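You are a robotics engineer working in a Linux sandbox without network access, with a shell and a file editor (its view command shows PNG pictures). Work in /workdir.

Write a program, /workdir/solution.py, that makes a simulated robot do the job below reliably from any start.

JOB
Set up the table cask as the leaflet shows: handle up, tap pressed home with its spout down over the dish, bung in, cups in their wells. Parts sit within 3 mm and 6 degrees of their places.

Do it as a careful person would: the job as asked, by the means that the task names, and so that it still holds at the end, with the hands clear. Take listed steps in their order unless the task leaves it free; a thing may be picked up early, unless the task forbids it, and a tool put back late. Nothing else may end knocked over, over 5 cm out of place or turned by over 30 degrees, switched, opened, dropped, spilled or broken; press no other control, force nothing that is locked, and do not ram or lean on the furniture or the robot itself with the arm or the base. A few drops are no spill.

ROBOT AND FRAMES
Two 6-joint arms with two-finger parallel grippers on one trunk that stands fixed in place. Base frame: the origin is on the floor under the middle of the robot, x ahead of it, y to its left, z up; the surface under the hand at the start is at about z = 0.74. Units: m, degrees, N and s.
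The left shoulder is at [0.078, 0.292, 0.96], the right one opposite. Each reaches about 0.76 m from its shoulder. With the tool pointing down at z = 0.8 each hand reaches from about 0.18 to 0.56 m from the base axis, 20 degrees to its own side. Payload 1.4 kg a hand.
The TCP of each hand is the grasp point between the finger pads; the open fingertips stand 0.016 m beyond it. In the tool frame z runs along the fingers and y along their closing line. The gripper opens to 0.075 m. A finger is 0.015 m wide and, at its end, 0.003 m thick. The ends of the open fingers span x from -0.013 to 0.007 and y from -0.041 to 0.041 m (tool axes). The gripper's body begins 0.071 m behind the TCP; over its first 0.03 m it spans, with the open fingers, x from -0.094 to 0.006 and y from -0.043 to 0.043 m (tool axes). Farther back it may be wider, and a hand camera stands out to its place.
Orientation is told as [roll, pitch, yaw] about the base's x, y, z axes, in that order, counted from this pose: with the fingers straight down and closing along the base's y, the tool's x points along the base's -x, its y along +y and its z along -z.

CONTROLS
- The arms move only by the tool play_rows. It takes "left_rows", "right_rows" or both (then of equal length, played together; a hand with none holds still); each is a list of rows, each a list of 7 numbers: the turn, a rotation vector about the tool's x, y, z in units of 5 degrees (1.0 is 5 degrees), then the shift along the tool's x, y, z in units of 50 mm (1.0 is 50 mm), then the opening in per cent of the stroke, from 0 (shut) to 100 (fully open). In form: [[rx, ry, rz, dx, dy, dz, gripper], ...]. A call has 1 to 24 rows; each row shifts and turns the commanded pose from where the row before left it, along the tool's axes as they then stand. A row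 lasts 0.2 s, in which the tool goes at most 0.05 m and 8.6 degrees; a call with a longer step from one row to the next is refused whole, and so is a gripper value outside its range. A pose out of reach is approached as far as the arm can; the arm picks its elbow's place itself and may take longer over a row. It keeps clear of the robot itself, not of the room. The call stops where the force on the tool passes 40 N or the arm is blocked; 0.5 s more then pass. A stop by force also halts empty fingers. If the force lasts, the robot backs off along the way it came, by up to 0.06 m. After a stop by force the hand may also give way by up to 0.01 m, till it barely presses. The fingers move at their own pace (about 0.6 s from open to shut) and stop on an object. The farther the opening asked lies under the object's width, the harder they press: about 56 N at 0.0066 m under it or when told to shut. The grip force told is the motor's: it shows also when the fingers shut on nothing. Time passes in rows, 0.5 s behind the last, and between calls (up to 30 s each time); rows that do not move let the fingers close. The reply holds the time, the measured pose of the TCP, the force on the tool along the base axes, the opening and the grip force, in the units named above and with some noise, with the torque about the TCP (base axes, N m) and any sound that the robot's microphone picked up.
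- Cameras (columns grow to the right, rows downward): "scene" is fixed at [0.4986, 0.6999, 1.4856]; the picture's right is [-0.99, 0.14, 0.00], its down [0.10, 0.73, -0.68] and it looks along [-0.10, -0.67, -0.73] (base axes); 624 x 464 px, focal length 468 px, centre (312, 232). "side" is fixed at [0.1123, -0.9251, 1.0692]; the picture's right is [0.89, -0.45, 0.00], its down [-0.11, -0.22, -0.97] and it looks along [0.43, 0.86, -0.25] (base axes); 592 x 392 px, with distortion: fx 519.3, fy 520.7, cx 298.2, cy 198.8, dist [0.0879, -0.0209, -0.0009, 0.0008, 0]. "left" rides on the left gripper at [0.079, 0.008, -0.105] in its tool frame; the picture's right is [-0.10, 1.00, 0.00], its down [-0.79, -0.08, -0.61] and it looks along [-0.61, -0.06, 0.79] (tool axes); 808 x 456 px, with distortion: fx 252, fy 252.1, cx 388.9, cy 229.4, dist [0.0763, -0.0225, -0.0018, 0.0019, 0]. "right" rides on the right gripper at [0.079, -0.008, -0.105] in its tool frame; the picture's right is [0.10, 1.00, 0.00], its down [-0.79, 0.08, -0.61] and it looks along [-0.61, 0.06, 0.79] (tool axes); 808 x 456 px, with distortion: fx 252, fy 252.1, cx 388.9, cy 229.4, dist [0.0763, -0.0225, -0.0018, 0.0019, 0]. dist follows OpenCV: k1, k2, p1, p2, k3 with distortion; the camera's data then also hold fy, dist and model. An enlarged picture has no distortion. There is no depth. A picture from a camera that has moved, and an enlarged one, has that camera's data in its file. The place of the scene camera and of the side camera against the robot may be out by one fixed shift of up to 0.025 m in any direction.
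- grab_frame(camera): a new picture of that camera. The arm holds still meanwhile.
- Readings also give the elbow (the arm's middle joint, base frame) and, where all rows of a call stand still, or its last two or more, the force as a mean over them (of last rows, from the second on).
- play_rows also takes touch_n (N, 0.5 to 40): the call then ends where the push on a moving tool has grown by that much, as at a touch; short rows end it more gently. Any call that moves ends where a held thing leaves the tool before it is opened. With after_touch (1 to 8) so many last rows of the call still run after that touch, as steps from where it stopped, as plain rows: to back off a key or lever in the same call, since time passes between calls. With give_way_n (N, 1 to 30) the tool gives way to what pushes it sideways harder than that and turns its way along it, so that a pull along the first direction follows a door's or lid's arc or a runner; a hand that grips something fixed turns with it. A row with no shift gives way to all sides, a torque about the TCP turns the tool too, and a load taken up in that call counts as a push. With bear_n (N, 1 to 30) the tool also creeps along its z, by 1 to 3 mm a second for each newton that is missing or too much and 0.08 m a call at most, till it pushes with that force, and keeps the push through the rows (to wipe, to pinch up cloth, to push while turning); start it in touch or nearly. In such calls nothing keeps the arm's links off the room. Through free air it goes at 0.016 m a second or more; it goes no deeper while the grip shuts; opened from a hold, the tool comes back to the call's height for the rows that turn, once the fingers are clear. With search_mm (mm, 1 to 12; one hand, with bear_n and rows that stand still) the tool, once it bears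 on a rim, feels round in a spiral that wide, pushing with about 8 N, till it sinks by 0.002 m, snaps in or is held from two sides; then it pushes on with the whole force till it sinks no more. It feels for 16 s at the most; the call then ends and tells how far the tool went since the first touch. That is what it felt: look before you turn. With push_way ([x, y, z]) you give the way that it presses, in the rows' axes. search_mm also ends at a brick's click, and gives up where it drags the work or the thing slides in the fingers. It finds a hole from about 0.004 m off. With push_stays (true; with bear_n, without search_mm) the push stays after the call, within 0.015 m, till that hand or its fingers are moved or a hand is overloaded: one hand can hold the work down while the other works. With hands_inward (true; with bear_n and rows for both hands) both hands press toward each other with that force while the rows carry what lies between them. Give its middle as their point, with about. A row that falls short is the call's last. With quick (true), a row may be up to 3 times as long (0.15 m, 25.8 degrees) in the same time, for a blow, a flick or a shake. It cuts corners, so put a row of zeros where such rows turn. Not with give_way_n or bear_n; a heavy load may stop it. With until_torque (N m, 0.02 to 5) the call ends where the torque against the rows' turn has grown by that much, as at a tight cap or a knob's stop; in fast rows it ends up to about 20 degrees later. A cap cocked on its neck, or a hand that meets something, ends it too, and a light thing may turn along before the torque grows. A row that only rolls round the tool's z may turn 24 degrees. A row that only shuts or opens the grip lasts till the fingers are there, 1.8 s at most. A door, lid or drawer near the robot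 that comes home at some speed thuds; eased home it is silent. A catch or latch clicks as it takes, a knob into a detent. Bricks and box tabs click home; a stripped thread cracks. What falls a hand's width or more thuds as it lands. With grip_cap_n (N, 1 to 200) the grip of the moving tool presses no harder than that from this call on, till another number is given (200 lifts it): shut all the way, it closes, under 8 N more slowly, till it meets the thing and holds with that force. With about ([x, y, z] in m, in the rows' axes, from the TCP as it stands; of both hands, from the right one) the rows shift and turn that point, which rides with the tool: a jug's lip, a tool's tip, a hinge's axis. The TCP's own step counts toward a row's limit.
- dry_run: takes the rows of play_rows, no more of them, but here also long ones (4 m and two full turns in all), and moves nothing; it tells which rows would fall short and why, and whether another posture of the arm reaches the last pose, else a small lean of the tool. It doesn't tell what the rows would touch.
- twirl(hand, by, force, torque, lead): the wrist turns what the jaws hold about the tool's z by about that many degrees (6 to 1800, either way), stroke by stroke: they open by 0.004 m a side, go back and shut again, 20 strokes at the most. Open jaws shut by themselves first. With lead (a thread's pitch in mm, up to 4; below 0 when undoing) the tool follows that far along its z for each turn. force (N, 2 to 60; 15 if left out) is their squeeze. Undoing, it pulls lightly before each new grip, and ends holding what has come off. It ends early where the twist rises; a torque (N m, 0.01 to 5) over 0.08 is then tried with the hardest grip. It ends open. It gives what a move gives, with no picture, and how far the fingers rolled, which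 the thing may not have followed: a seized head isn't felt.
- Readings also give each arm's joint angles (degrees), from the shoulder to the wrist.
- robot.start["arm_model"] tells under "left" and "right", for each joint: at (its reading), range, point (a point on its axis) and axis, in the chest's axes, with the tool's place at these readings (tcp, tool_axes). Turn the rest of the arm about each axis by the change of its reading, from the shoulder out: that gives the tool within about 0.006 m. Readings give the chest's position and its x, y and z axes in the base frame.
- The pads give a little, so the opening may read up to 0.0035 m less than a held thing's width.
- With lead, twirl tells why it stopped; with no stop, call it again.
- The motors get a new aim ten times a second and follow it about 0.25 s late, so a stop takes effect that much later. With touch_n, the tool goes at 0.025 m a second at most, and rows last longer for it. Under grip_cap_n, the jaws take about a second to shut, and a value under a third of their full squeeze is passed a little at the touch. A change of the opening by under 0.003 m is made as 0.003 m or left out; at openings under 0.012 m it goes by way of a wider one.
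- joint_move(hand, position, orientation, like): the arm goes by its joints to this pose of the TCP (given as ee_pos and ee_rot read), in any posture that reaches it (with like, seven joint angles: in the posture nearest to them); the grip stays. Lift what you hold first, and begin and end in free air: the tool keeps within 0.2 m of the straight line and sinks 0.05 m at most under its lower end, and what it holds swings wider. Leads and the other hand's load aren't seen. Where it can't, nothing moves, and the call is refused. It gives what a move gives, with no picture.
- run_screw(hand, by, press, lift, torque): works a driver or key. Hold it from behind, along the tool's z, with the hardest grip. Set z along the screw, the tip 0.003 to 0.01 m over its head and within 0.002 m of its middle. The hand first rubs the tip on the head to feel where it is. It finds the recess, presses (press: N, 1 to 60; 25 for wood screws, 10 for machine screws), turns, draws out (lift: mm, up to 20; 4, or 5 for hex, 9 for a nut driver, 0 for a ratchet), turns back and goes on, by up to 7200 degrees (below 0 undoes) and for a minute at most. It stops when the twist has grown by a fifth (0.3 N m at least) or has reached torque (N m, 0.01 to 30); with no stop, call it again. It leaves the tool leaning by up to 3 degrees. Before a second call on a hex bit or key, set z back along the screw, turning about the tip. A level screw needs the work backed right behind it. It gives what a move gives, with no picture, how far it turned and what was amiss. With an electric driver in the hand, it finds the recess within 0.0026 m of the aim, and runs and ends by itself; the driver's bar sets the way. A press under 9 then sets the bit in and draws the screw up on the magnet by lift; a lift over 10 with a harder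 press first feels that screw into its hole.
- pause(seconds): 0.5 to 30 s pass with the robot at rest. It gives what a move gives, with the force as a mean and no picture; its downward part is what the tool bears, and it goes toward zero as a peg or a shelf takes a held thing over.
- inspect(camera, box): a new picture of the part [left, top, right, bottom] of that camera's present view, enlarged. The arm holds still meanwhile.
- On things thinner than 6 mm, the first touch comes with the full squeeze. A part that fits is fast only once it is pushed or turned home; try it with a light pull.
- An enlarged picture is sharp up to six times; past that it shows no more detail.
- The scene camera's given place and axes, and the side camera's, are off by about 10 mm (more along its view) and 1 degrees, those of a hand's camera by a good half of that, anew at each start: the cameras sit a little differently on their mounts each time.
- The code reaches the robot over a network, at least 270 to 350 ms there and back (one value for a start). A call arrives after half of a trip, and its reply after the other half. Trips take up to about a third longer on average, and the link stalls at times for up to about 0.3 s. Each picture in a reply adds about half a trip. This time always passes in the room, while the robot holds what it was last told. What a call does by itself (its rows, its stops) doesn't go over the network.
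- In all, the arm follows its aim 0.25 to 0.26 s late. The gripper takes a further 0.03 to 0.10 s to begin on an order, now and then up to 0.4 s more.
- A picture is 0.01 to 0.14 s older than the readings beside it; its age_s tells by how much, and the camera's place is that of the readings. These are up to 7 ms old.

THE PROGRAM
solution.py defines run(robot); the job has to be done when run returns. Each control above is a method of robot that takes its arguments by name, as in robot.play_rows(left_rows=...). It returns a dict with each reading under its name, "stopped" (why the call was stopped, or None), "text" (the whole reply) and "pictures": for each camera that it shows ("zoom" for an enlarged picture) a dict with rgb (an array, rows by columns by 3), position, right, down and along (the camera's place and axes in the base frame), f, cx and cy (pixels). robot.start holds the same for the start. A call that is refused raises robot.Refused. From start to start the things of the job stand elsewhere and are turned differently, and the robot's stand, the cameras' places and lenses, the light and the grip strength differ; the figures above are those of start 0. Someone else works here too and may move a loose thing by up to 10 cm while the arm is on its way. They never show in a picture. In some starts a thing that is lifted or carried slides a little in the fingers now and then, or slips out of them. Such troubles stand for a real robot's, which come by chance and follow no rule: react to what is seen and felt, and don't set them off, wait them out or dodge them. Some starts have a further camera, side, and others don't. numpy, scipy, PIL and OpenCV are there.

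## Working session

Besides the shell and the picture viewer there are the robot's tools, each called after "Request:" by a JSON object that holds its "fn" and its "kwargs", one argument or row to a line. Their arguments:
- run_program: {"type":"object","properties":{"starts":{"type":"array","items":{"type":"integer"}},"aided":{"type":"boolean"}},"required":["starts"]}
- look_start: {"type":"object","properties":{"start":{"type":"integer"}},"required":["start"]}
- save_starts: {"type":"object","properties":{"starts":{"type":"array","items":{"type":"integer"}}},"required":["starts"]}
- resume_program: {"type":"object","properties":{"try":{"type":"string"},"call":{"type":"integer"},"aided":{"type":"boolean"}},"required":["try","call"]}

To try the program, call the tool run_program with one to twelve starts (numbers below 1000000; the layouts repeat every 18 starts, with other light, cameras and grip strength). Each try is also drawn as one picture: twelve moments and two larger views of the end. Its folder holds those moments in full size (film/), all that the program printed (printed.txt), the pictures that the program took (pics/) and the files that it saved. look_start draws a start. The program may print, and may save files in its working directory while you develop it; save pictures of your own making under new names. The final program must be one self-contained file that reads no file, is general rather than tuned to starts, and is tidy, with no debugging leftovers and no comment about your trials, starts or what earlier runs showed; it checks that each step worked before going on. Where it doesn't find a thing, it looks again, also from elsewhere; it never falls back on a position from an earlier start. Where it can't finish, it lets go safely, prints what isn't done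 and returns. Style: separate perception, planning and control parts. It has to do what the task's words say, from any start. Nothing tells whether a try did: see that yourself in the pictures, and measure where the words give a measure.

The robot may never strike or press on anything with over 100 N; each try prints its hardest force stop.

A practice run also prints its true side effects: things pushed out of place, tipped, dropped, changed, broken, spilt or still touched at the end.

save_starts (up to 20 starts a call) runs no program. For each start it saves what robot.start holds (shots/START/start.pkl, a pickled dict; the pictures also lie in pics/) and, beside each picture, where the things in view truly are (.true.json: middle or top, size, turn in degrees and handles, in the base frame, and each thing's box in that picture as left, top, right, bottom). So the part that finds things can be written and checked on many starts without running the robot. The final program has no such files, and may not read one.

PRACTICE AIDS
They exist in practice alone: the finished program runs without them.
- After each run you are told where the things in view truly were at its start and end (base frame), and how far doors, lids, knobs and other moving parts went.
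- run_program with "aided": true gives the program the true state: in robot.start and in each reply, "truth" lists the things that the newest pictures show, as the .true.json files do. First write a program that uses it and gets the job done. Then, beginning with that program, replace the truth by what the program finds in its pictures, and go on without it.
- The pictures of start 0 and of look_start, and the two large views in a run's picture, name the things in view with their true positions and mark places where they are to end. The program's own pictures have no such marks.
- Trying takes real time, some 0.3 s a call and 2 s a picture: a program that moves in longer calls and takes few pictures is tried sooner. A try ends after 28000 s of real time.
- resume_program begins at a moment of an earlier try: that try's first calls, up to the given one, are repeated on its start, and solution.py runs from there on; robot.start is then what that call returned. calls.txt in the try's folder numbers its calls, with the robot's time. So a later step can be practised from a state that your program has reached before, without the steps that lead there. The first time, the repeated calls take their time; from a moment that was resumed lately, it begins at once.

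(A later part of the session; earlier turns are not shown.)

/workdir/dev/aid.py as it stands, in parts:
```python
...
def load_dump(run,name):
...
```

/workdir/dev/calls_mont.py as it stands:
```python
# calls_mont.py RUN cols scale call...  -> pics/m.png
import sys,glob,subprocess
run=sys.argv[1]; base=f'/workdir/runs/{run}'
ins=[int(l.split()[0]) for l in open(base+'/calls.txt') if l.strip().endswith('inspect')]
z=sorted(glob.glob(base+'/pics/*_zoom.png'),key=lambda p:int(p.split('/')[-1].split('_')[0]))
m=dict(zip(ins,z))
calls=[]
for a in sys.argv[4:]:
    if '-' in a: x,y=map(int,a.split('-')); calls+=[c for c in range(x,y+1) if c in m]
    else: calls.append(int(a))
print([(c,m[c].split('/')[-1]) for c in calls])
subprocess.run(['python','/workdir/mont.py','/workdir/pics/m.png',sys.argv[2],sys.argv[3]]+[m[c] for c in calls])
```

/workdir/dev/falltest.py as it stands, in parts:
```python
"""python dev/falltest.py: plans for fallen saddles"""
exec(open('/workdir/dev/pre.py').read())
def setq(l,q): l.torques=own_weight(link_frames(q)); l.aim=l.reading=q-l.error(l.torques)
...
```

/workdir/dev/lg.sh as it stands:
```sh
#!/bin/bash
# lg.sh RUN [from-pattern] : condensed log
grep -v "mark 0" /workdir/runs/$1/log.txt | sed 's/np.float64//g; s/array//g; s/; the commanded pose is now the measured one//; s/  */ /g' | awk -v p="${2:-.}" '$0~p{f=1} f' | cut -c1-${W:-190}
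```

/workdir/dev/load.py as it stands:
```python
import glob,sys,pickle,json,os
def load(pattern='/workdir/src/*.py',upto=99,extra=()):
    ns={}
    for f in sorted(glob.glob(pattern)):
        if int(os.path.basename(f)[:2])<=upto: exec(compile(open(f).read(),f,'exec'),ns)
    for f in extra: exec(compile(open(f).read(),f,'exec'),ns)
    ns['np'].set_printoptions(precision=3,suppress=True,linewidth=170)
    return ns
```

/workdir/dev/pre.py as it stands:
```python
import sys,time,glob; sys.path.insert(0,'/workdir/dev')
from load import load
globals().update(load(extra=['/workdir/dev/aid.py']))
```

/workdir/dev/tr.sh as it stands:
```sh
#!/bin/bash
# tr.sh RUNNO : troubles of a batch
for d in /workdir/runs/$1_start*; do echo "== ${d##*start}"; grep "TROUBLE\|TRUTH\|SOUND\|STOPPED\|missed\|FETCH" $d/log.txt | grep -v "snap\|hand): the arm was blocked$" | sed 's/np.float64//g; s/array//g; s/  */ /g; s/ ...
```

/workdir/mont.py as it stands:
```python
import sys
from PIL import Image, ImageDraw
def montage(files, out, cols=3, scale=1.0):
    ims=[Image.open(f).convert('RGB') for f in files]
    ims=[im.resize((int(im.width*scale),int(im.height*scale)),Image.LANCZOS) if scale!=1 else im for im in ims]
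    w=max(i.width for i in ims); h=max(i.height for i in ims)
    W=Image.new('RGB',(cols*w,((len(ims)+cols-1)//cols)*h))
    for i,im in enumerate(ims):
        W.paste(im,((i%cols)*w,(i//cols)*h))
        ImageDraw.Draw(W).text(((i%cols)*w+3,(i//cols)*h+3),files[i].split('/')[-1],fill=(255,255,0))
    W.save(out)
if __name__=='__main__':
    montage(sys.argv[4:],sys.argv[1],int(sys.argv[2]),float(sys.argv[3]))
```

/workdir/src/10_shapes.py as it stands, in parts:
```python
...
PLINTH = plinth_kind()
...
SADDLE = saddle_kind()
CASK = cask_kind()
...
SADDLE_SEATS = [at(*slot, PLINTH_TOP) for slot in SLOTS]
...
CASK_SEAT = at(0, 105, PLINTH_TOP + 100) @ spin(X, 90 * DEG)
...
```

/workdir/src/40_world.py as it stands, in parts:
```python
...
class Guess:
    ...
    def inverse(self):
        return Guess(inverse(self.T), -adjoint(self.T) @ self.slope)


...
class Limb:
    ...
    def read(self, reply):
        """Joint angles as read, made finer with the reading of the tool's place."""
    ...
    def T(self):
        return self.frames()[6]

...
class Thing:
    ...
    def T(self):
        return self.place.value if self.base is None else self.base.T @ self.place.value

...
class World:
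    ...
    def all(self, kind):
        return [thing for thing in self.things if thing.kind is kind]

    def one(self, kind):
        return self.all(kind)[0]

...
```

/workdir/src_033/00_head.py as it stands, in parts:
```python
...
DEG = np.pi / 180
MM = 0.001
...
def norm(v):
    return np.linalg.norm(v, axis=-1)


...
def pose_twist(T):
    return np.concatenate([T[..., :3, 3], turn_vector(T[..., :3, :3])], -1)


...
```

```bash
cd /workdir; W=175 dev/lg.sh 034_start60 "helper" | head -100
```

```text
 536 1293 helper left most 16 [ 0.3 -0.9 -0.3] pusher 57
 539 1298 pushed [ 0.3 0.8 3.9 -0.4 0.7 -0.5] cask [ 0.7 2.4 -12.7 1.7 0.3 -1.2] sad [0.2, 10.4]
 542 1306 pushed [ 0.1 0.2 1. -0.9 0.9 -0.5] cask [ 0.6 2.2 -12. 1.6 0.3 -1.5] sad [0.1, 10.1]
 545 1312 pushed [ 0.3 -0.5 1.2 -2.1 -0.1 -0.2] cask [ 0.1 2.9 -12.7 2.6 0.6 -1.4] sad [0.1, 10.1]
 548 1319 pushed [ 0.1 0. 0.8 -0.8 0.5 0.9] cask [ 0.1 2.8 -13.1 2.7 0.5 -1.3] sad [0.2, 10.4]
 551 1326 pushed [ 0.1 0. 0.8 -0.6 1.3 0.8] cask [ 0.7 2.7 -14.1 2.8 -0. -1.4] sad [0.1, 14.9]
 552 1333 SOUND heard: snap
 554 1333 pushed [-0.1 -0.1 -0.6 -0.1 0. 1.1] cask [ 0.1 2.1 -14.2 2.6 0.5 -1.5] sad [0.2, 16.3]
 554 1333 tap True at 22 N drift 14
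 560 1347 TRUTH cask saddle [0.633 0.164 0.798] off [16. 6. 2.]
 564 1347 TRUTH cask saddle [0.633 0.164 0.798] off [ 2. -0. 3.]
 570 1347 => 0.2 mm 1.5 deg [-0.4 -0.1 -0.1 0.3 0.1 1.5]
 570 1347 FILL saddle [0.617 0.158 0.764]
 570 1347 FETCH cask [0.585 0.146 0.881]
 589 1408 picked None 15.5 [-1.5 0. 0.2 0.4 -0.2 -0.2]
 594 1432 track cask main 0.94 ['scene', 'side', 'left'] [ 4.1 -2. -0.8 0.6 -0. 2.6]
 594 1432 TROUBLE the cask has slid in the fingers @ ['empty_hands', 'put_down', 'check_grip']
 598 1437 FILL saddle [0.617 0.158 0.764]
 598 1437 FETCH cask [0.33 0.042 0.84 ]
 610 1466 track cask main 0.97 ['scene', 'side', 'left'] [-0.6 6. 4.2 4.4 0.7 -0.1]
 610 1466 put down cask table [-0. 6.2 2.6 4.3 0.9 -0.1]
 610 1466 fetched [ 0.359 -0.008 0.81 ]
 610 1466 => 13.5 mm 22.0 deg [ 0.4 1.4 4.3 -0.2 34.3 176.5]
 610 1466 off saddle [ 0.4 1.4 4.3 -0.2 34.3 176.5]
 610 1466 FILL saddle [0.618 0.158 0.764]
 610 1466 plan None 0s
 610 1466 TROUBLE no way to bring the saddle @ ['attempt', 'fill', 'bring']
 610 1466 FILL saddle [0.618 0.158 0.764]
 610 1466 plan None 0s
 610 1466 TROUBLE no way to bring the saddle @ ['attempt', 'fill', 'bring']
 610 1466 FILL saddle [0.618 0.158 0.764]
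 610 1466 plan None 0s
 610 1466 TROUBLE no way to bring the saddle @ ['attempt', 'fill', 'bring']
 610 1466 FILL cup [0.559 0.241 0.753]
 610 1466 plan ('left', '', (3.8), 43, ([ 0., -5., 41.]), ([-0. , 0.5, -0.9])) 3s
 626 1514 picked 41.2 40.7 [-0.5 -0. 1.5 0.4 0.1 -0. ]
 626 1514 plan ('left', '', (2.0), 43, ([ 0., -3., 40.]), ([-0. , 0.5, -0.9])) 2s
 637 1540 line_up J2 2 rocks 0.26 seen 1.23
 641 1547 line_up J2 1 rocks 0.45 seen 0.41
 646 1559 pushed [-0.1 -0.8 0.4 -0.2 0.2 -0.1] 
 651 1565 => 0.2 mm 0.3 deg [ -0.2 -0.1 0.2 -0. 0.3 -42.1]
 651 1565 FILL cup [0.625 0.056 0.753]
 651 1565 plan ('left', '', (5.5), 43, ([-5., -4., 47.]), ([ 0.6, 0.4, -0.7])) 2s
 672 1614 picked 41.6 41.0 [ 3.9 -0.1 1.4 -0. 0. 0.1]
 672 1614 plan ('left', '', (3.7), 43, ([-7., -5., 43.]), ([ 0.6, 0.4, -0.7])) 1s
 680 1633 line_up J2 1 rocks 0.59 seen 1.05
 686 1645 pushed [-0.9 0.4 0.2 -0.5 0.3 -0. ] 
 690 1653 => 0.2 mm 0.5 deg [-0.5 -0.1 0.1 0.4 0.2 12. ]
 690 1653 FILL cup [0.475 0.211 0.753]
 690 1653 plan ('left', '', (3.4), 43, ([-5., 0., 40.]), ([ 0.6, -0.1, -0.8])) 3s
 708 1689 picked 42.8 42.3 [-0. 0.1 0.6 -0.1 0.1 0. ]
 708 1689 plan ('left', '', (1.5), 44, ([-4., 1., 40.]), ([ 0.6, -0.1, -0.8])) 3s
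 719 1717 line_up J2 2 rocks 0.71 seen 1.01
 724 1728 pushed [-0.4 0.4 0.5 0. -0.1 -0.1] 
 731 1735 track saddle main 0 ['scene', 'side', 'left'] [-0. 0. 0. 0. 0. 0.]
 731 1735 TROUBLE the saddle is not where it was @ ['run', 'check', 'see']
 740 1749 track saddle main 0 ['scene', 'side', 'left'] [0. 0. 0. 0. 0. 0.]
 743 1758 TRUTH cask saddle [0.64 0.166 0.795] off [23. 8. -1.]
 753 1758 identify scene saddle [ 0.771 -0.508] -> None
 754 1758 identify scene saddle [ 0.77 -0.523] -> None
 755 1758 identify side saddle [0.158 0.078] -> None
 756 1758 identify side saddle [0.169 0.137] -> None
 757 1758 identify left saddle [ 0.694 -0.51 ] -> None
 758 1758 identify left saddle [ 0.556 -0.519] -> None
 759 1758 identify left saddle [ 0.63 -0.517] -> None
 760 1758 identify right saddle [ 0.35 -0.571] -> None
 761 1758 identify right saddle [ 0.489 -0.577] -> None
 762 1758 identify right saddle [ 0.356 -0.511] -> None
 766 1802 identify left saddle [ 0.711 -0.513] -> None
 768 1802 TRUTH cask saddle [0.64 0.166 0.795] off [102. 36. -1.]
 768 1802 TRUTH cask saddle [0.54 0.132 0.796] off [ 2. 2. -0.]
 769 1802 TRUTH cask saddle [0.64 0.166 0.795] off [102. 36. -1.]
 769 1802 TRUTH cask saddle [0.54 0.132 0.796] off [ 2. 2. -0.]
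 769 1802 identify left saddle [ 0.698 -0.578] -> None
 770 1802 identify left saddle [ 0.654 -0.502] -> None
 778 1835 TRUTH cask saddle [0.64 0.166 0.795] off [102. 36. -1.]
 778 1835 TRUTH cask saddle [0.54 0.132 0.796] off [ 2. 2. -0.]
 779 1835 TRUTH cask saddle [0.64 0.166 0.795] off [102. 36. -1.]
 779 1835 TRUTH cask saddle [0.54 0.132 0.796] off [ 2. 2. -0.]
 780 1835 TRUTH cask saddle [0.64 0.166 0.795] off [102. 36. -1.]
 780 1835 TRUTH cask saddle [0.54 0.132 0.796] off [ 2. 2. -0.]
 780 1835 identify left saddle [ 0.661 -0.509] -> None
 782 1835 TRUTH cask saddle [0.64 0.166 0.795] off [102. 36. -1.]
 782 1835 TRUTH cask saddle [0.54 0.132 0.796] off [ 2. 2. -0.]
 783 1835 TRUTH cask saddle [0.64 0.166 0.795] off [102. 36. -1.]
 783 1835 TRUTH cask saddle [0.54 0.132 0.796] off [ 2. 2. -0.]
 784 1835 TRUTH cask saddle [0.64 0.166 0.795] off [102. 36. -1.]
 784 1835 TRUTH cask saddle [0.54 0.132 0.796] off [ 2. 2. -0.]
 784 1835 identify left saddle [ 0.573 -0.509] -> None
 786 1835 TRUTH cask saddle [0.64 0.166 0.795] off [102. 36. -1.]
 786 1835 TRUTH cask saddle [0.54 0.132 0.796] off [ 2. 2. -0.]
 787 1835 TRUTH cask saddle [0.64 0.166 0.795] off [102. 36. -1.]
 787 1835 TRUTH cask saddle [0.54 0.132 0.796] off [ 2. 2. -0.]
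 788 1835 TRUTH cask saddle [0.64 0.166 0.795] off [102. 36. -1.]
 788 1835 TRUTH cask saddle [0.54 0.132 0.796] off [ 2. 2. -0.]
 788 1835 identify left saddle [ 0.71 -0.511] -> None
 793 1866 identify scene saddle [ 0.513 -0.597] -> None
 794 1866 identify scene saddle [ 0.56 -0.598] -> None
 796 1866 TRUTH cask saddle [0.64 0.166 0.795] off [102. 36. -1.]
 796 1866 TRUTH cask saddle [0.54 0.132 0.796] off [ 2. 2. -0.]
```

```bash
cd /workdir; sed -i 's/grep -v "snap/awk '"'"'!(\/TRUTH\/ \&\& seen[$4 $5 $6 $7]++)'"'"' | grep -v "snap/' dev/tr.sh; W=175 dev/lg.sh 034_start60 "FILL cask" | awk '$1<540' | tail -42; echo; W=175 dev/lg.sh 034_start66 "FILL tap" | awk '$1<700' | grep -v identify; cat src/63_seats.py
```

```text
 259 569 plan ('right', 'T', (10.8), 24, ([ 6., -8., 151.]), ([-0.3, -0.9, -0.2])) 3s
 272 597 put down cask table [-3.5 1.1 -0.2 -0. 0.2 -0.2]
 272 597 plan ('left', '', (4.1), 16, ([-0., 81., 87.]), ([ 0. , -0.5, -0.9])) 3s
 296 655 track cask main 0.94 ['scene', 'side', 'left'] [-2.3 7.5 -7.9 5.7 -0.1 -1.8]
 296 655 picked None 15.5 [-2. 0. 0. 0.8 5.1 -1.8]
 296 655 plan ('left', '', (1.9), 18, ([-0., 83., 86.]), ([ 0. , -0.5, -0.8])) 0s
 314 719 track cask main 0.95 ['scene', 'side', 'left'] [-3.3 -5.8 3. -2. -0.3 -3.2]
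 314 719 TROUBLE the cask has slid in the fingers @ ['run', 'enter', 'check_grip']
 320 728 FILL cask [0.643 0.167 0.864]
 320 728 plan ('left', '', (1.8), 18, ([-0., 85., 86.]), ([ 0. , -0.5, -0.9])) 1s
 333 764 line_up J2 5 rocks 0.34 seen 1.28
 338 777 line_up J2 2 rocks 0.29 seen 0.83
 344 788 pushed [-0.8 0.5 -0.4 0.3 0.4 -0.4] 
 356 795 => 0.5 mm 0.5 deg [-0.9 0.3 -0.5 0.2 0.4 -0.2]
 356 795 FILL tap [0.501 0.117 0.844]
 356 795 plan ('left', 'A', (37.9), 4, ([19., 21., 28.]), ([-1. , -0.2, 0. ])) 16s
 374 852 picked 5.4 4.0 [-1.6 -0.1 1.6 -0.3 0.4 0.2]
 374 852 plan ('left', 'A', (34.8), 6, ([17., 22., 28.]), ([-1. , -0.2, 0. ])) 1s
 379 863 put down tap air [ 1.5 0.9 -1.4 -1. -0.8 -0.6]
 379 863 plan ('right', '', (26.5), 18, ([-0., -1., 43.]), ([-0., 0., -1.])) 3s
 402 923 track tap main 0 ['scene', 'side', 'right'] [ 0. 0. -0. 0. 0. 0.]
 405 923 track tap main 0 ['scene', 'side', 'right'] [0. 0. 0. 0. 0. 0.]
 405 923 TROUBLE the tap is not where it was @ ['bring', 'pick', 'see']
 408 923 track tap main 0.71 ['scene', 'side', 'right'] [-8.3 -0.5 2.6 -0.5 1.6 -7.3]
 408 923 find_in_hand True [-8.3 -0.5 2.6 -0.5 1.6 -7.3]
 408 923 FILL tap [0.501 0.117 0.844]
 408 923 plan ('right', '', (19.5), 19, ([ 0., 1., 41.]), ([ 0., -0., -1.])) 4s
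 432 992 track tap main 0.88 ['scene', 'side', 'right'] [ -0.2 -0.2 0.4 -0.1 -0.7 -14.1]
 432 992 TROUBLE the tap has slid in the fingers @ ['run', 'approach', 'check_grip']
 440 1002 FILL tap [0.501 0.117 0.844]
 440 1002 plan ('left', 'A', (34.0), 48, ([-10., 1., 31.]), ([ 0.9, -0.2, -0.3])) 26s
 459 1058 track tap main 0.88 ['side', 'left'] [ 0.4 -1. -1.7 -0.7 0.9 -5.9]
 459 1058 picked None 46.1 [-0.8 1.4 -2.3 6.4 -0.4 -1.7]
 459 1058 plan ('right', '', (17.9), 18, ([ 0., 0., 43.]), ([-0. , -0.2, -1. ])) 2s
 482 1123 picked None 16.6 [ 0.5 -0.1 -0.3 -0.1 -1.2 -0.2]
 482 1123 plan ('right', '', (14.8), 19, ([ 0., -0., 43.]), ([-0. , -0.1, -1. ])) 1s
 513 1200 line_up J3 3 rocks 0.07 seen 2.04
 518 1218 line_up J3 3 rocks 0.43 seen 1.01
 530 1272 line_up J3 10 rocks 1.23 seen 1.18
 535 1289 line_up J3 3 rocks 0.43 seen 0.61
 536 1293 helper left most 16 [ 0.3 -0.9 -0.3] pusher 57
 539 1298 pushed [ 0.3 0.8 3.9 -0.4 0.7 -0.5] cask [ 0.7 2.4 -12.7 1.7 0.3 -1.2] sad [0.2, 10.4]

 311 658 FILL tap [0.47 0.093 0.844]
 311 658 plan ('left', 'A', (39.4), 4, ([19., 21., 28.]), ([-1. , -0.2, 0. ])) 29s
 332 720 picked 4.7 3.9 [-3.5 -0. 0.7 -0.1 0.9 -0. ]
 332 720 plan ('left', 'A', (35.5), 6, ([18., 24., 28.]), ([-1. , -0.2, 0. ])) 5s
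 337 734 put down tap air [ 1.2 2.2 0.2 0.9 -0.6 0. ]
 337 734 plan ('right', '', (26.3), 18, ([ 2., 6., 41.]), ([-0.2, -0.6, -0.8])) 3s
 358 792 picked None 16.6 [-1.4 -0.3 1. -0.1 0.3 -0.5]
 358 792 plan ('right', '', (22.0), 19, ([ 1., 4., 41.]), ([-0.1, -0.6, -0.8])) 2s
 387 861 line_up J1 2 rocks 0.18 seen 0.24
 389 866 helper left most 15 [ 0.6 -0.2 -0.8] pusher 64
 393 872 pushed [ 0.2 0.4 1.7 0.8 -2.2 -1.1] cask [-1.6 -0.3 -0.4 -0.6 1.8 0.1] sad [-0.1, -0.1]
 397 880 pushed [ 0.4 0. 1.5 -1.3 -1.6 0. ] cask [-1.7 0.1 -1.1 -0.2 1.8 -0. ] sad [-0.1, 0.2]
 401 888 pushed [ 0. 0.1 1.6 -1.3 -1.5 0.1] cask [-1.7 0.1 -1.3 -0.1 1.7 -0. ] sad [-0.1, 0.4]
 405 896 pushed [-0. 0.2 1.6 -1.1 -1.5 -0.4] cask [-1.8 0.1 -1.1 -0.2 1.7 -0.1] sad [-0.0, 0.4]
 406 901 STOPPED play_rows row 8 (left hand): the arm was blocked
 411 903 pushed [-0.1 0.1 1.6 -1.4 -1.4 -0.4] cask [-2.1 0.3 -0.7 0.1 1.9 -0.1] sad [-0.0, 0.4]
 415 911 pushed [-0. -0.1 1.9 -2.4 -2.2 -0.3] cask [-3.2 1.5 -3.6 0.7 2.4 0. ] sad [3.9, 3.4]
 419 919 pushed [ 0.3 -0.1 1.6 -4. -3.9 -0.6] cask [-4.1 2.9 -8.6 1.5 3.1 0.1] sad [9.5, 8.6]
 420 925 STOPPED play_rows row 7 (left hand): the arm was blocked
 425 927 pushed [ 0. 0.2 1.8 -4. -3.2 0.3] cask [ -4.1 3.1 -10.5 1.8 3.3 -0.3] sad [10.2, 8.9]
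 429 935 pushed [-0.3 -0.1 1.9 -2.5 -4.9 -0.8] cask [ -4.7 4.9 -14.6 3. 3.7 -0.1] sad [9.2, -3.4]
 430 941 STOPPED play_rows row 10 (left hand): the arm was blocked
 433 943 TRUTH table cask [0.572 0.084 0.885] off [10. 3. 2.]
 435 943 pushed [-0.2 0.3 2.1 -5.5 -5.5 -0.6] cask [ -5.7 9.3 -27.2 5.5 4.6 0.2] sad [9.1, 8.7]
 435 943 tap False at 34 N drift 26
 435 943 TROUBLE the cask gives way @ ['fill', 'bring', 'run']
 442 958 TRUTH cask saddle [0.588 0.083 0.797] off [-11. 6. 2.]
 442 958 TRUTH table cask [0.551 0.087 0.883] off [-21. 7. -1.]
 444 958 FILL saddle [0.593 0.077 0.763]
 448 966 track saddle main 0.94 ['scene', 'side'] [-0.1 -0.4 0.9 9.3 -0. 0.2]
 449 966 TRUTH cask saddle [0.588 0.083 0.797] off [1. 4. 1.]
 452 966 track cask main 0.96 ['scene', 'side', 'left', 'right'] [ 2.1 -2.7 21.8 -2.4 -3.4 -0. ]
 452 966 FETCH cask [0.551 0.083 0.883]
 459 1003 TRUTH table cask [0.551 0.087 0.883] off [-0. 4. 0.]
 473 1033 picked None 15.6 [ 3.1 0.4 2.1 -0.1 0.5 0.7]
 486 1072 track cask main 0.81 ['scene', 'side', 'left'] [-5.5 -2.2 6.7 -0.5 0.4 3.8]
 486 1072 put down cask table [-8.7 -1.1 3.8 -0.1 0.3 3.3]
 498 1120 TRUTH brass tap [ 0.255 -0.41 0.749] off [-21. 1. -14.]
 499 1120 track tap main 0 ['scene', 'right'] [-0. -0. -0. 0. 0. 0.]
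 501 1120 track tap main 0 ['scene', 'right'] [-0. -0. -0. 0. 0. 0.]
 501 1120 TROUBLE the tap is not where it was @ ['empty_hands', 'put_down', 'see']
 507 1120 TRUTH brass tap [ 0.255 -0.41 0.749] off [1. 7. 1.]
 507 1120 FILL cask [0.619 0.074 0.863]
 507 1120 plan ('left', '', (5.0), 16, ([ 0., 82., 87.]), ([-0. , -0.6, -0.8])) 1s
 521 1156 track cask main 0.78 ['left'] [ 0. -0. -0. -0. -0. -0.]
 530 1177 picked None 15.6 [-2.2 0.2 -0.1 -1.1 -0.1 1.7]
 530 1177 plan ('left', '', (1.6), 18, ([-0., 84., 86.]), ([-0. , -0.6, -0.8])) 1s
 544 1219 line_up J2 5 rocks 0.82 seen 2.43
 549 1232 line_up J2 2 rocks 0.66 seen 0.92
 555 1243 pushed [-0.4 -0.1 0.4 -0.1 0.2 0.1] 
 567 1251 => 0.5 mm 0.2 deg [-0.3 -0.1 0.5 -0.1 0.2 -0. ]
 567 1251 FILL tap [0.467 0.093 0.844]
 567 1251 plan ('right', 'A', (28.2), 18, ([ 9., 2., 12.]), ([-1. , -0.2, -0.2])) 11s
 586 1312 picked 17.4 16.6 [-0.4 0.3 -1.2 1. -0.4 -0.5]
 586 1312 plan ('right', 'A', (24.6), 19, ([10., 2., 12.]), ([-1. , -0.2, -0.2])) 1s
 590 1322 put down tap air [ 0.9 -0.6 -1.8 -0.3 -0.3 0.6]
 590 1322 plan ('left', '', (16.5), 18, ([-0., -2., 42.]), ([-0. , -0.3, -1. ])) 2s
 613 1382 picked None 16.6 [-1.1 0.1 -0.4 -0.1 -0. -0.7]
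 613 1382 plan ('left', '', (12.6), 19, ([-0., -1., 42.]), ([-0. , -0.3, -1. ])) 1s
 648 1482 line_up J3 7 rocks 0.14 seen 0.48
 650 1488 helper right most 17 [0.1 1. 0.2] pusher 47
 654 1493 pushed [-0. 0.2 2.1 -2.6 0.1 0.3] cask [-0.8 -0.3 0.7 -0.2 0.4 0.1] sad [-0.2, -0.1]
 658 1501 pushed [ 0.2 0.2 1.2 -0.5 0.6 -0. ] cask [-0.3 -0.1 -0.5 0. 0. -0. ] sad [-0.2, 0.1]
 662 1508 pushed [ 0.2 0.1 1.2 -0.3 0.5 -0.4] cask [-0.3 0.2 -1.3 0.2 0. -0.1] sad [-0.1, 0.2]
 666 1516 pushed [ 0.1 -0.1 1.3 -0.3 0.2 -0.1] cask [-0.1 0.6 -2.8 0.4 -0.1 0. ] sad [3.0, 2.6]
 670 1525 pushed [ 0.4 -0. 1.2 -0.5 -0.6 -0.2] cask [-0.4 0.9 -3.7 0.6 -0.1 0.1] sad [3.4, 2.7]
 674 1532 pushed [ 0.6 -0.2 1.3 -1. 0.3 0.3] cask [ 0.4 1.3 -4.9 1. -0.4 -0.2] sad [4.0, 2.4]
 678 1540 pushed [-0.1 -0.2 1.3 -0.9 0.7 0.5] cask [ 0.5 1.7 -6.6 1.4 -0.4 -0.2] sad [7.1, 2.0]
 682 1548 pushed [-0.4 0.2 1.2 -0.5 0.5 -0. ] cask [ 1. 1.8 -8.7 1.5 -0.6 -0.4] sad [8.1, 0.2]
 683 1556 SOUND heard: snap
 686 1556 pushed [-0.1 -0.2 -0.1 -0. 0.3 0.2] cask [ 1.3 2.3 -8.8 2. -0.8 -0.7] sad [8.4, 0.1]
 686 1556 tap True at 31 N drift 8
 696 1573 track cask main 0.94 ['scene', 'side', 'left', 'right'] [-1.1 -0.5 4.9 -0.6 1. 0.1]


class Seat:
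    """The place on the thing base where the leaflet wants a thing of some kind.

    The thing's point tip goes in first. It meets the rim at the height rim, and is guided for the length
    depth. It has to meet its place within slack, and takes one of the forces to go home. The hand may
    let go of it when it is loose above its place.
    """

    FITS = {  # tip, rim, depth, slack, loose (millimetres), forces
        SADDLE: (-10, 10, 9, 0.6, 2, (5, 10, 16)),
        DISH: (0, 11, 11, 0.8, 3, (2, 4)),
        CASK: (70, 0, 0, 0.9, 0, (3,)),
        TAP: (-11, 11, 10, 0.5, 0, (4, 8, 12, *range(16, 45, 3))),
        BUNG: (0, 11, 10, 0.6, 0, (5, 10)),
        CUP: (0, 11, 11, 0.9, 3, (2, 4)),
    }
    SHIFT, TURN = 2.2 * MM, 4.5 * DEG

    def __init__(self, kind, base, place, needs=()):
        self.kind, self.base, self.place, self.needs = kind, base, place, needs
        *lengths, self.forces = self.FITS[kind]
        tip, self.rim, self.depth, self.slack, self.loose = np.array(lengths) * MM
        self.tip = tip * Z
        self.tight = kind in (TAP, BUNG)

    @property
    def T(self):
        return self.base.T @ self.place

    @property
    def up(self):
        """The way out of the seat."""
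        return self.base.T[:3, 2] if self.kind is CASK else self.T[:3, 2]

    def height(self, thing):
        return (apply(thing.T, self.tip) - apply(self.T, self.tip)) @ self.up

    def errors(self, thing):
        """How far a thing is shifted and turned from this place; a shift that the seat rules out counts less."""
        T = inverse(self.T) @ thing.T
        off = apply(T, self.kind.middle) - self.kind.middle
        if self.depth:
            off *= 0.4, 1 if self.kind is SADDLE else 0.4, 1 if off[2] > 0 else 0.4
        turned = angle_between(T[:3, 2], Z) if self.kind.round else norm(pose_twist(T @ self.kind.same)[:, 3:]).min()
        return norm(off), turned

    def holds(self, thing, leeway=1):
        shifted, turned = self.errors(thing)
        return (thing.known and thing.kind is self.kind and not thing.limb
                and shifted < leeway * self.SHIFT and turned < leeway * self.TURN)

    def lodge(self, thing):
        """Ties a thing to this seat's hole if it was measured well within it."""
        if self.depth and self.holds(thing, 0.75):
            thing.lodge(self.place)


def leaflet_steps(world):
    """The seats in the leaflet's order; among seats of a kind, those farthest from the robot first."""
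    plinth, cask = world.one(PLINTH), world.one(CASK)

    def on_plinth(kind, places):
        return sorted((Seat(kind, plinth, place) for place in places), key=lambda seat: -seat.T[0, 3])

    saddles, dish = on_plinth(SADDLE, SADDLE_SEATS), Seat(DISH, plinth, DISH_SEAT)
    cradle = Seat(CASK, plinth, CASK_SEAT, saddles)
    return (saddles + [dish, cradle, Seat(TAP, cask, TAP_SEAT, [cradle]), Seat(BUNG, cask, BUNG_SEAT, [cradle])]
            + on_plinth(CUP, CUP_SEATS))
```

```bash
cd /workdir; ls runs/034_start60/*.pkl | xargs -n1 basename | tr '\n' ' '; cat > /tmp/t.py <<'EOF'
exec(open('/workdir/dev/pre.py').read())
import os
def tw(A,B): return (pose_twist(inverse(A)@B)/np.repeat([MM,DEG],3)).round(1)
for f in sorted(glob.glob('/workdir/runs/034_start60/w0[3-6]*.pkl')):
    n=os.path.basename(f)[:-4]; w,d=load_dump('034_start60',n); pl=w.one(PLINTH)
    print(n,tw(pl.T@CASK_SEAT,w.one(CASK).T),[tw(pl.T@s,t.T)[[1,2,3]] for t in w.all(SADDLE) for s in SADDLE_SEATS if norm((pl.T@s-t.T)[:3,3])<0.02])
EOF
OMP_NUM_THREADS=1 python /tmp/t.py; awk '$1>=482 && $1<=540' runs/034_start60/calls.txt | awk '{printf "%s:%s(%s) ", $1,substr($4,1,4),$2}'
```

```text
w0059s.pkl w0119.pkl w0159.pkl w0202.pkl w0238.pkl w0314t.pkl w0320.pkl w0356.pkl w0405t.pkl w0408.pkl w0432t.pkl w0440.pkl w0536p.pkl w0570.pkl w0594t.pkl w0598.pkl w0610.pkl w0610t.pkl w0651.pkl w0690.pkl w0731t.pkl w0897.pkl w0314t [-0.8  2.   2.5 -1.8 -1.2 -2.5] [array([-0. ,  0.2, -0. ]), array([-0.3,  0. ,  0. ])]
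w0320 [-5.5 27.9  6.9 -2.6 -1.1 -3.3] [array([-0. ,  0.2, -0.1]), array([-0.3,  0. , -0. ])]
w0356 [-0.9  0.3 -0.5  0.2  0.4 -0.2] [array([ 0.2,  0.2, -0.2]), array([-0.5,  0.1, -0.3])]
w0405t [-0.7  0.2 -0.6  0.2  0.3 -0.1] [array([ 0.2,  0.3, -0. ]), array([-0.4,  0.1, -0.2])]
w0408 [-0.7  0.2 -0.6  0.2  0.3 -0.1] [array([ 0.2,  0.3, -0. ]), array([-0.4,  0.1, -0.2])]
w0432t [-0.7  0.2 -0.8  0.1  0.3 -0.1] [array([ 0.3,  0.3, -0.1]), array([-0.4,  0.1, -0.2])]
w0440 [-0.7  0.2 -0.9  0.2  0.4 -0.1] [array([ 0.3,  0.2, -0.1]), array([-0.4,  0.1, -0.2])]
w0536p [ -0.2   2.7 -13.2   2.1   0.7  -0.4] [array([ 0.6,  0.2, -0.1]), array([0.6, 1.2, 0.4])]
w0570 [ -0.6   2.1 -14.4   2.7   0.5  -1.5] [array([0.5, 0.2, 0.2]), array([ 1.4,  3.9, -0.9])]
w0594t [ 45.5 -42.7 268.4   1.4 -27.   -6.6] [array([ 0.3,  0.1, -0. ]), array([ 1.4,  4.3, -0.4])]
w0598 [ 45.3 -42.9 268.7   1.4 -27.   -6.6] [array([ 0.3,  0.1, -0.1]), array([ 1.4,  4.3, -0.3])]
w0610 [121.2 -66.1 269.2   7.6 -43.5  -6.9] [array([ 0.5,  0.1, -0.2]), array([ 1.4,  4.3, -0.2])]
w0610t [121.2 -66.1 269.2   7.6 -43.5  -6.9] [array([ 0.5,  0.1, -0.2]), array([ 1.4,  4.3, -0.2])]
w0651 [121.2 -66.2 269.2   7.5 -43.6  -7. ] [array([ 0.1,  0.2, -0.1]), array([2.2, 4.8, 0.1])]
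w0690 [121.6 -66.4 269.3   7.6 -43.4  -7. ] [array([ 0.1,  0.2, -0.1]), array([ 2.1,  5. , -0.2])]
482:insp(1124.0) 483:play(1131.0) 484:play(1135.9) 485:play(1139.2) 486:play(1140.8) 487:play(1145.7) 488:play(1150.0) 489:insp(1150.4) 490:insp(1150.9) 491:insp(1151.6) 492:play(1154.7) 493:insp(1155.1) 494:play(1157.5) 495:play(1159.2) 496:paus(1160.6) 497:insp(1161.0) 498:insp(1161.5) 499:insp(1162.0) 500:play(1168.1) 501:play(1172.9) 502:play(1176.6) 503:insp(1177.0) 504:insp(1177.5) 505:insp(1178.1) 506:play(1181.4) 507:play(1187.0) 508:play(1188.0) 509:play(1193.7) 510:play(1194.8) 511:play(1200.0) 512:insp(1200.4) 513:insp(1201.0) 514:play(1207.0) 515:play(1212.3) 516:play(1217.6) 517:insp(1218.0) 518:insp(1218.6) 519:play(1224.5) 520:play(1229.8) 521:play(1235.1) 522:play(1240.3) 523:play(1245.6) 524:play(1250.9) 525:play(1256.2) 526:play(1261.4) 527:play(1266.7) 528:play(1272.0) 529:insp(1272.3) 530:insp(1272.9) 531:play(1278.8) 532:play(1284.0) 533:play(1289.3) 534:insp(1289.7) 535:insp(1290.2) 536:play(1293.2) 537:play(1298.5) 538:insp(1298.8) 539:insp(1299.3) 540:play(1305.5) 
```

```bash
cd /workdir; python dev/calls_mont.py 034_start60 4 0.62 497 503 512 517 529 534 538 499 505 513 518 530 535 539
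```

```text
[(497, '549_zoom.png'), (503, '555_zoom.png'), (512, '565_zoom.png'), (517, '570_zoom.png'), (529, '583_zoom.png'), (534, '588_zoom.png'), (538, '592_zoom.png'), (499, '551_zoom.png'), (505, '557_zoom.png'), (513, '566_zoom.png'), (518, '571_zoom.png'), (530, '584_zoom.png'), (535, '589_zoom.png'), (539, '593_zoom.png')]
```

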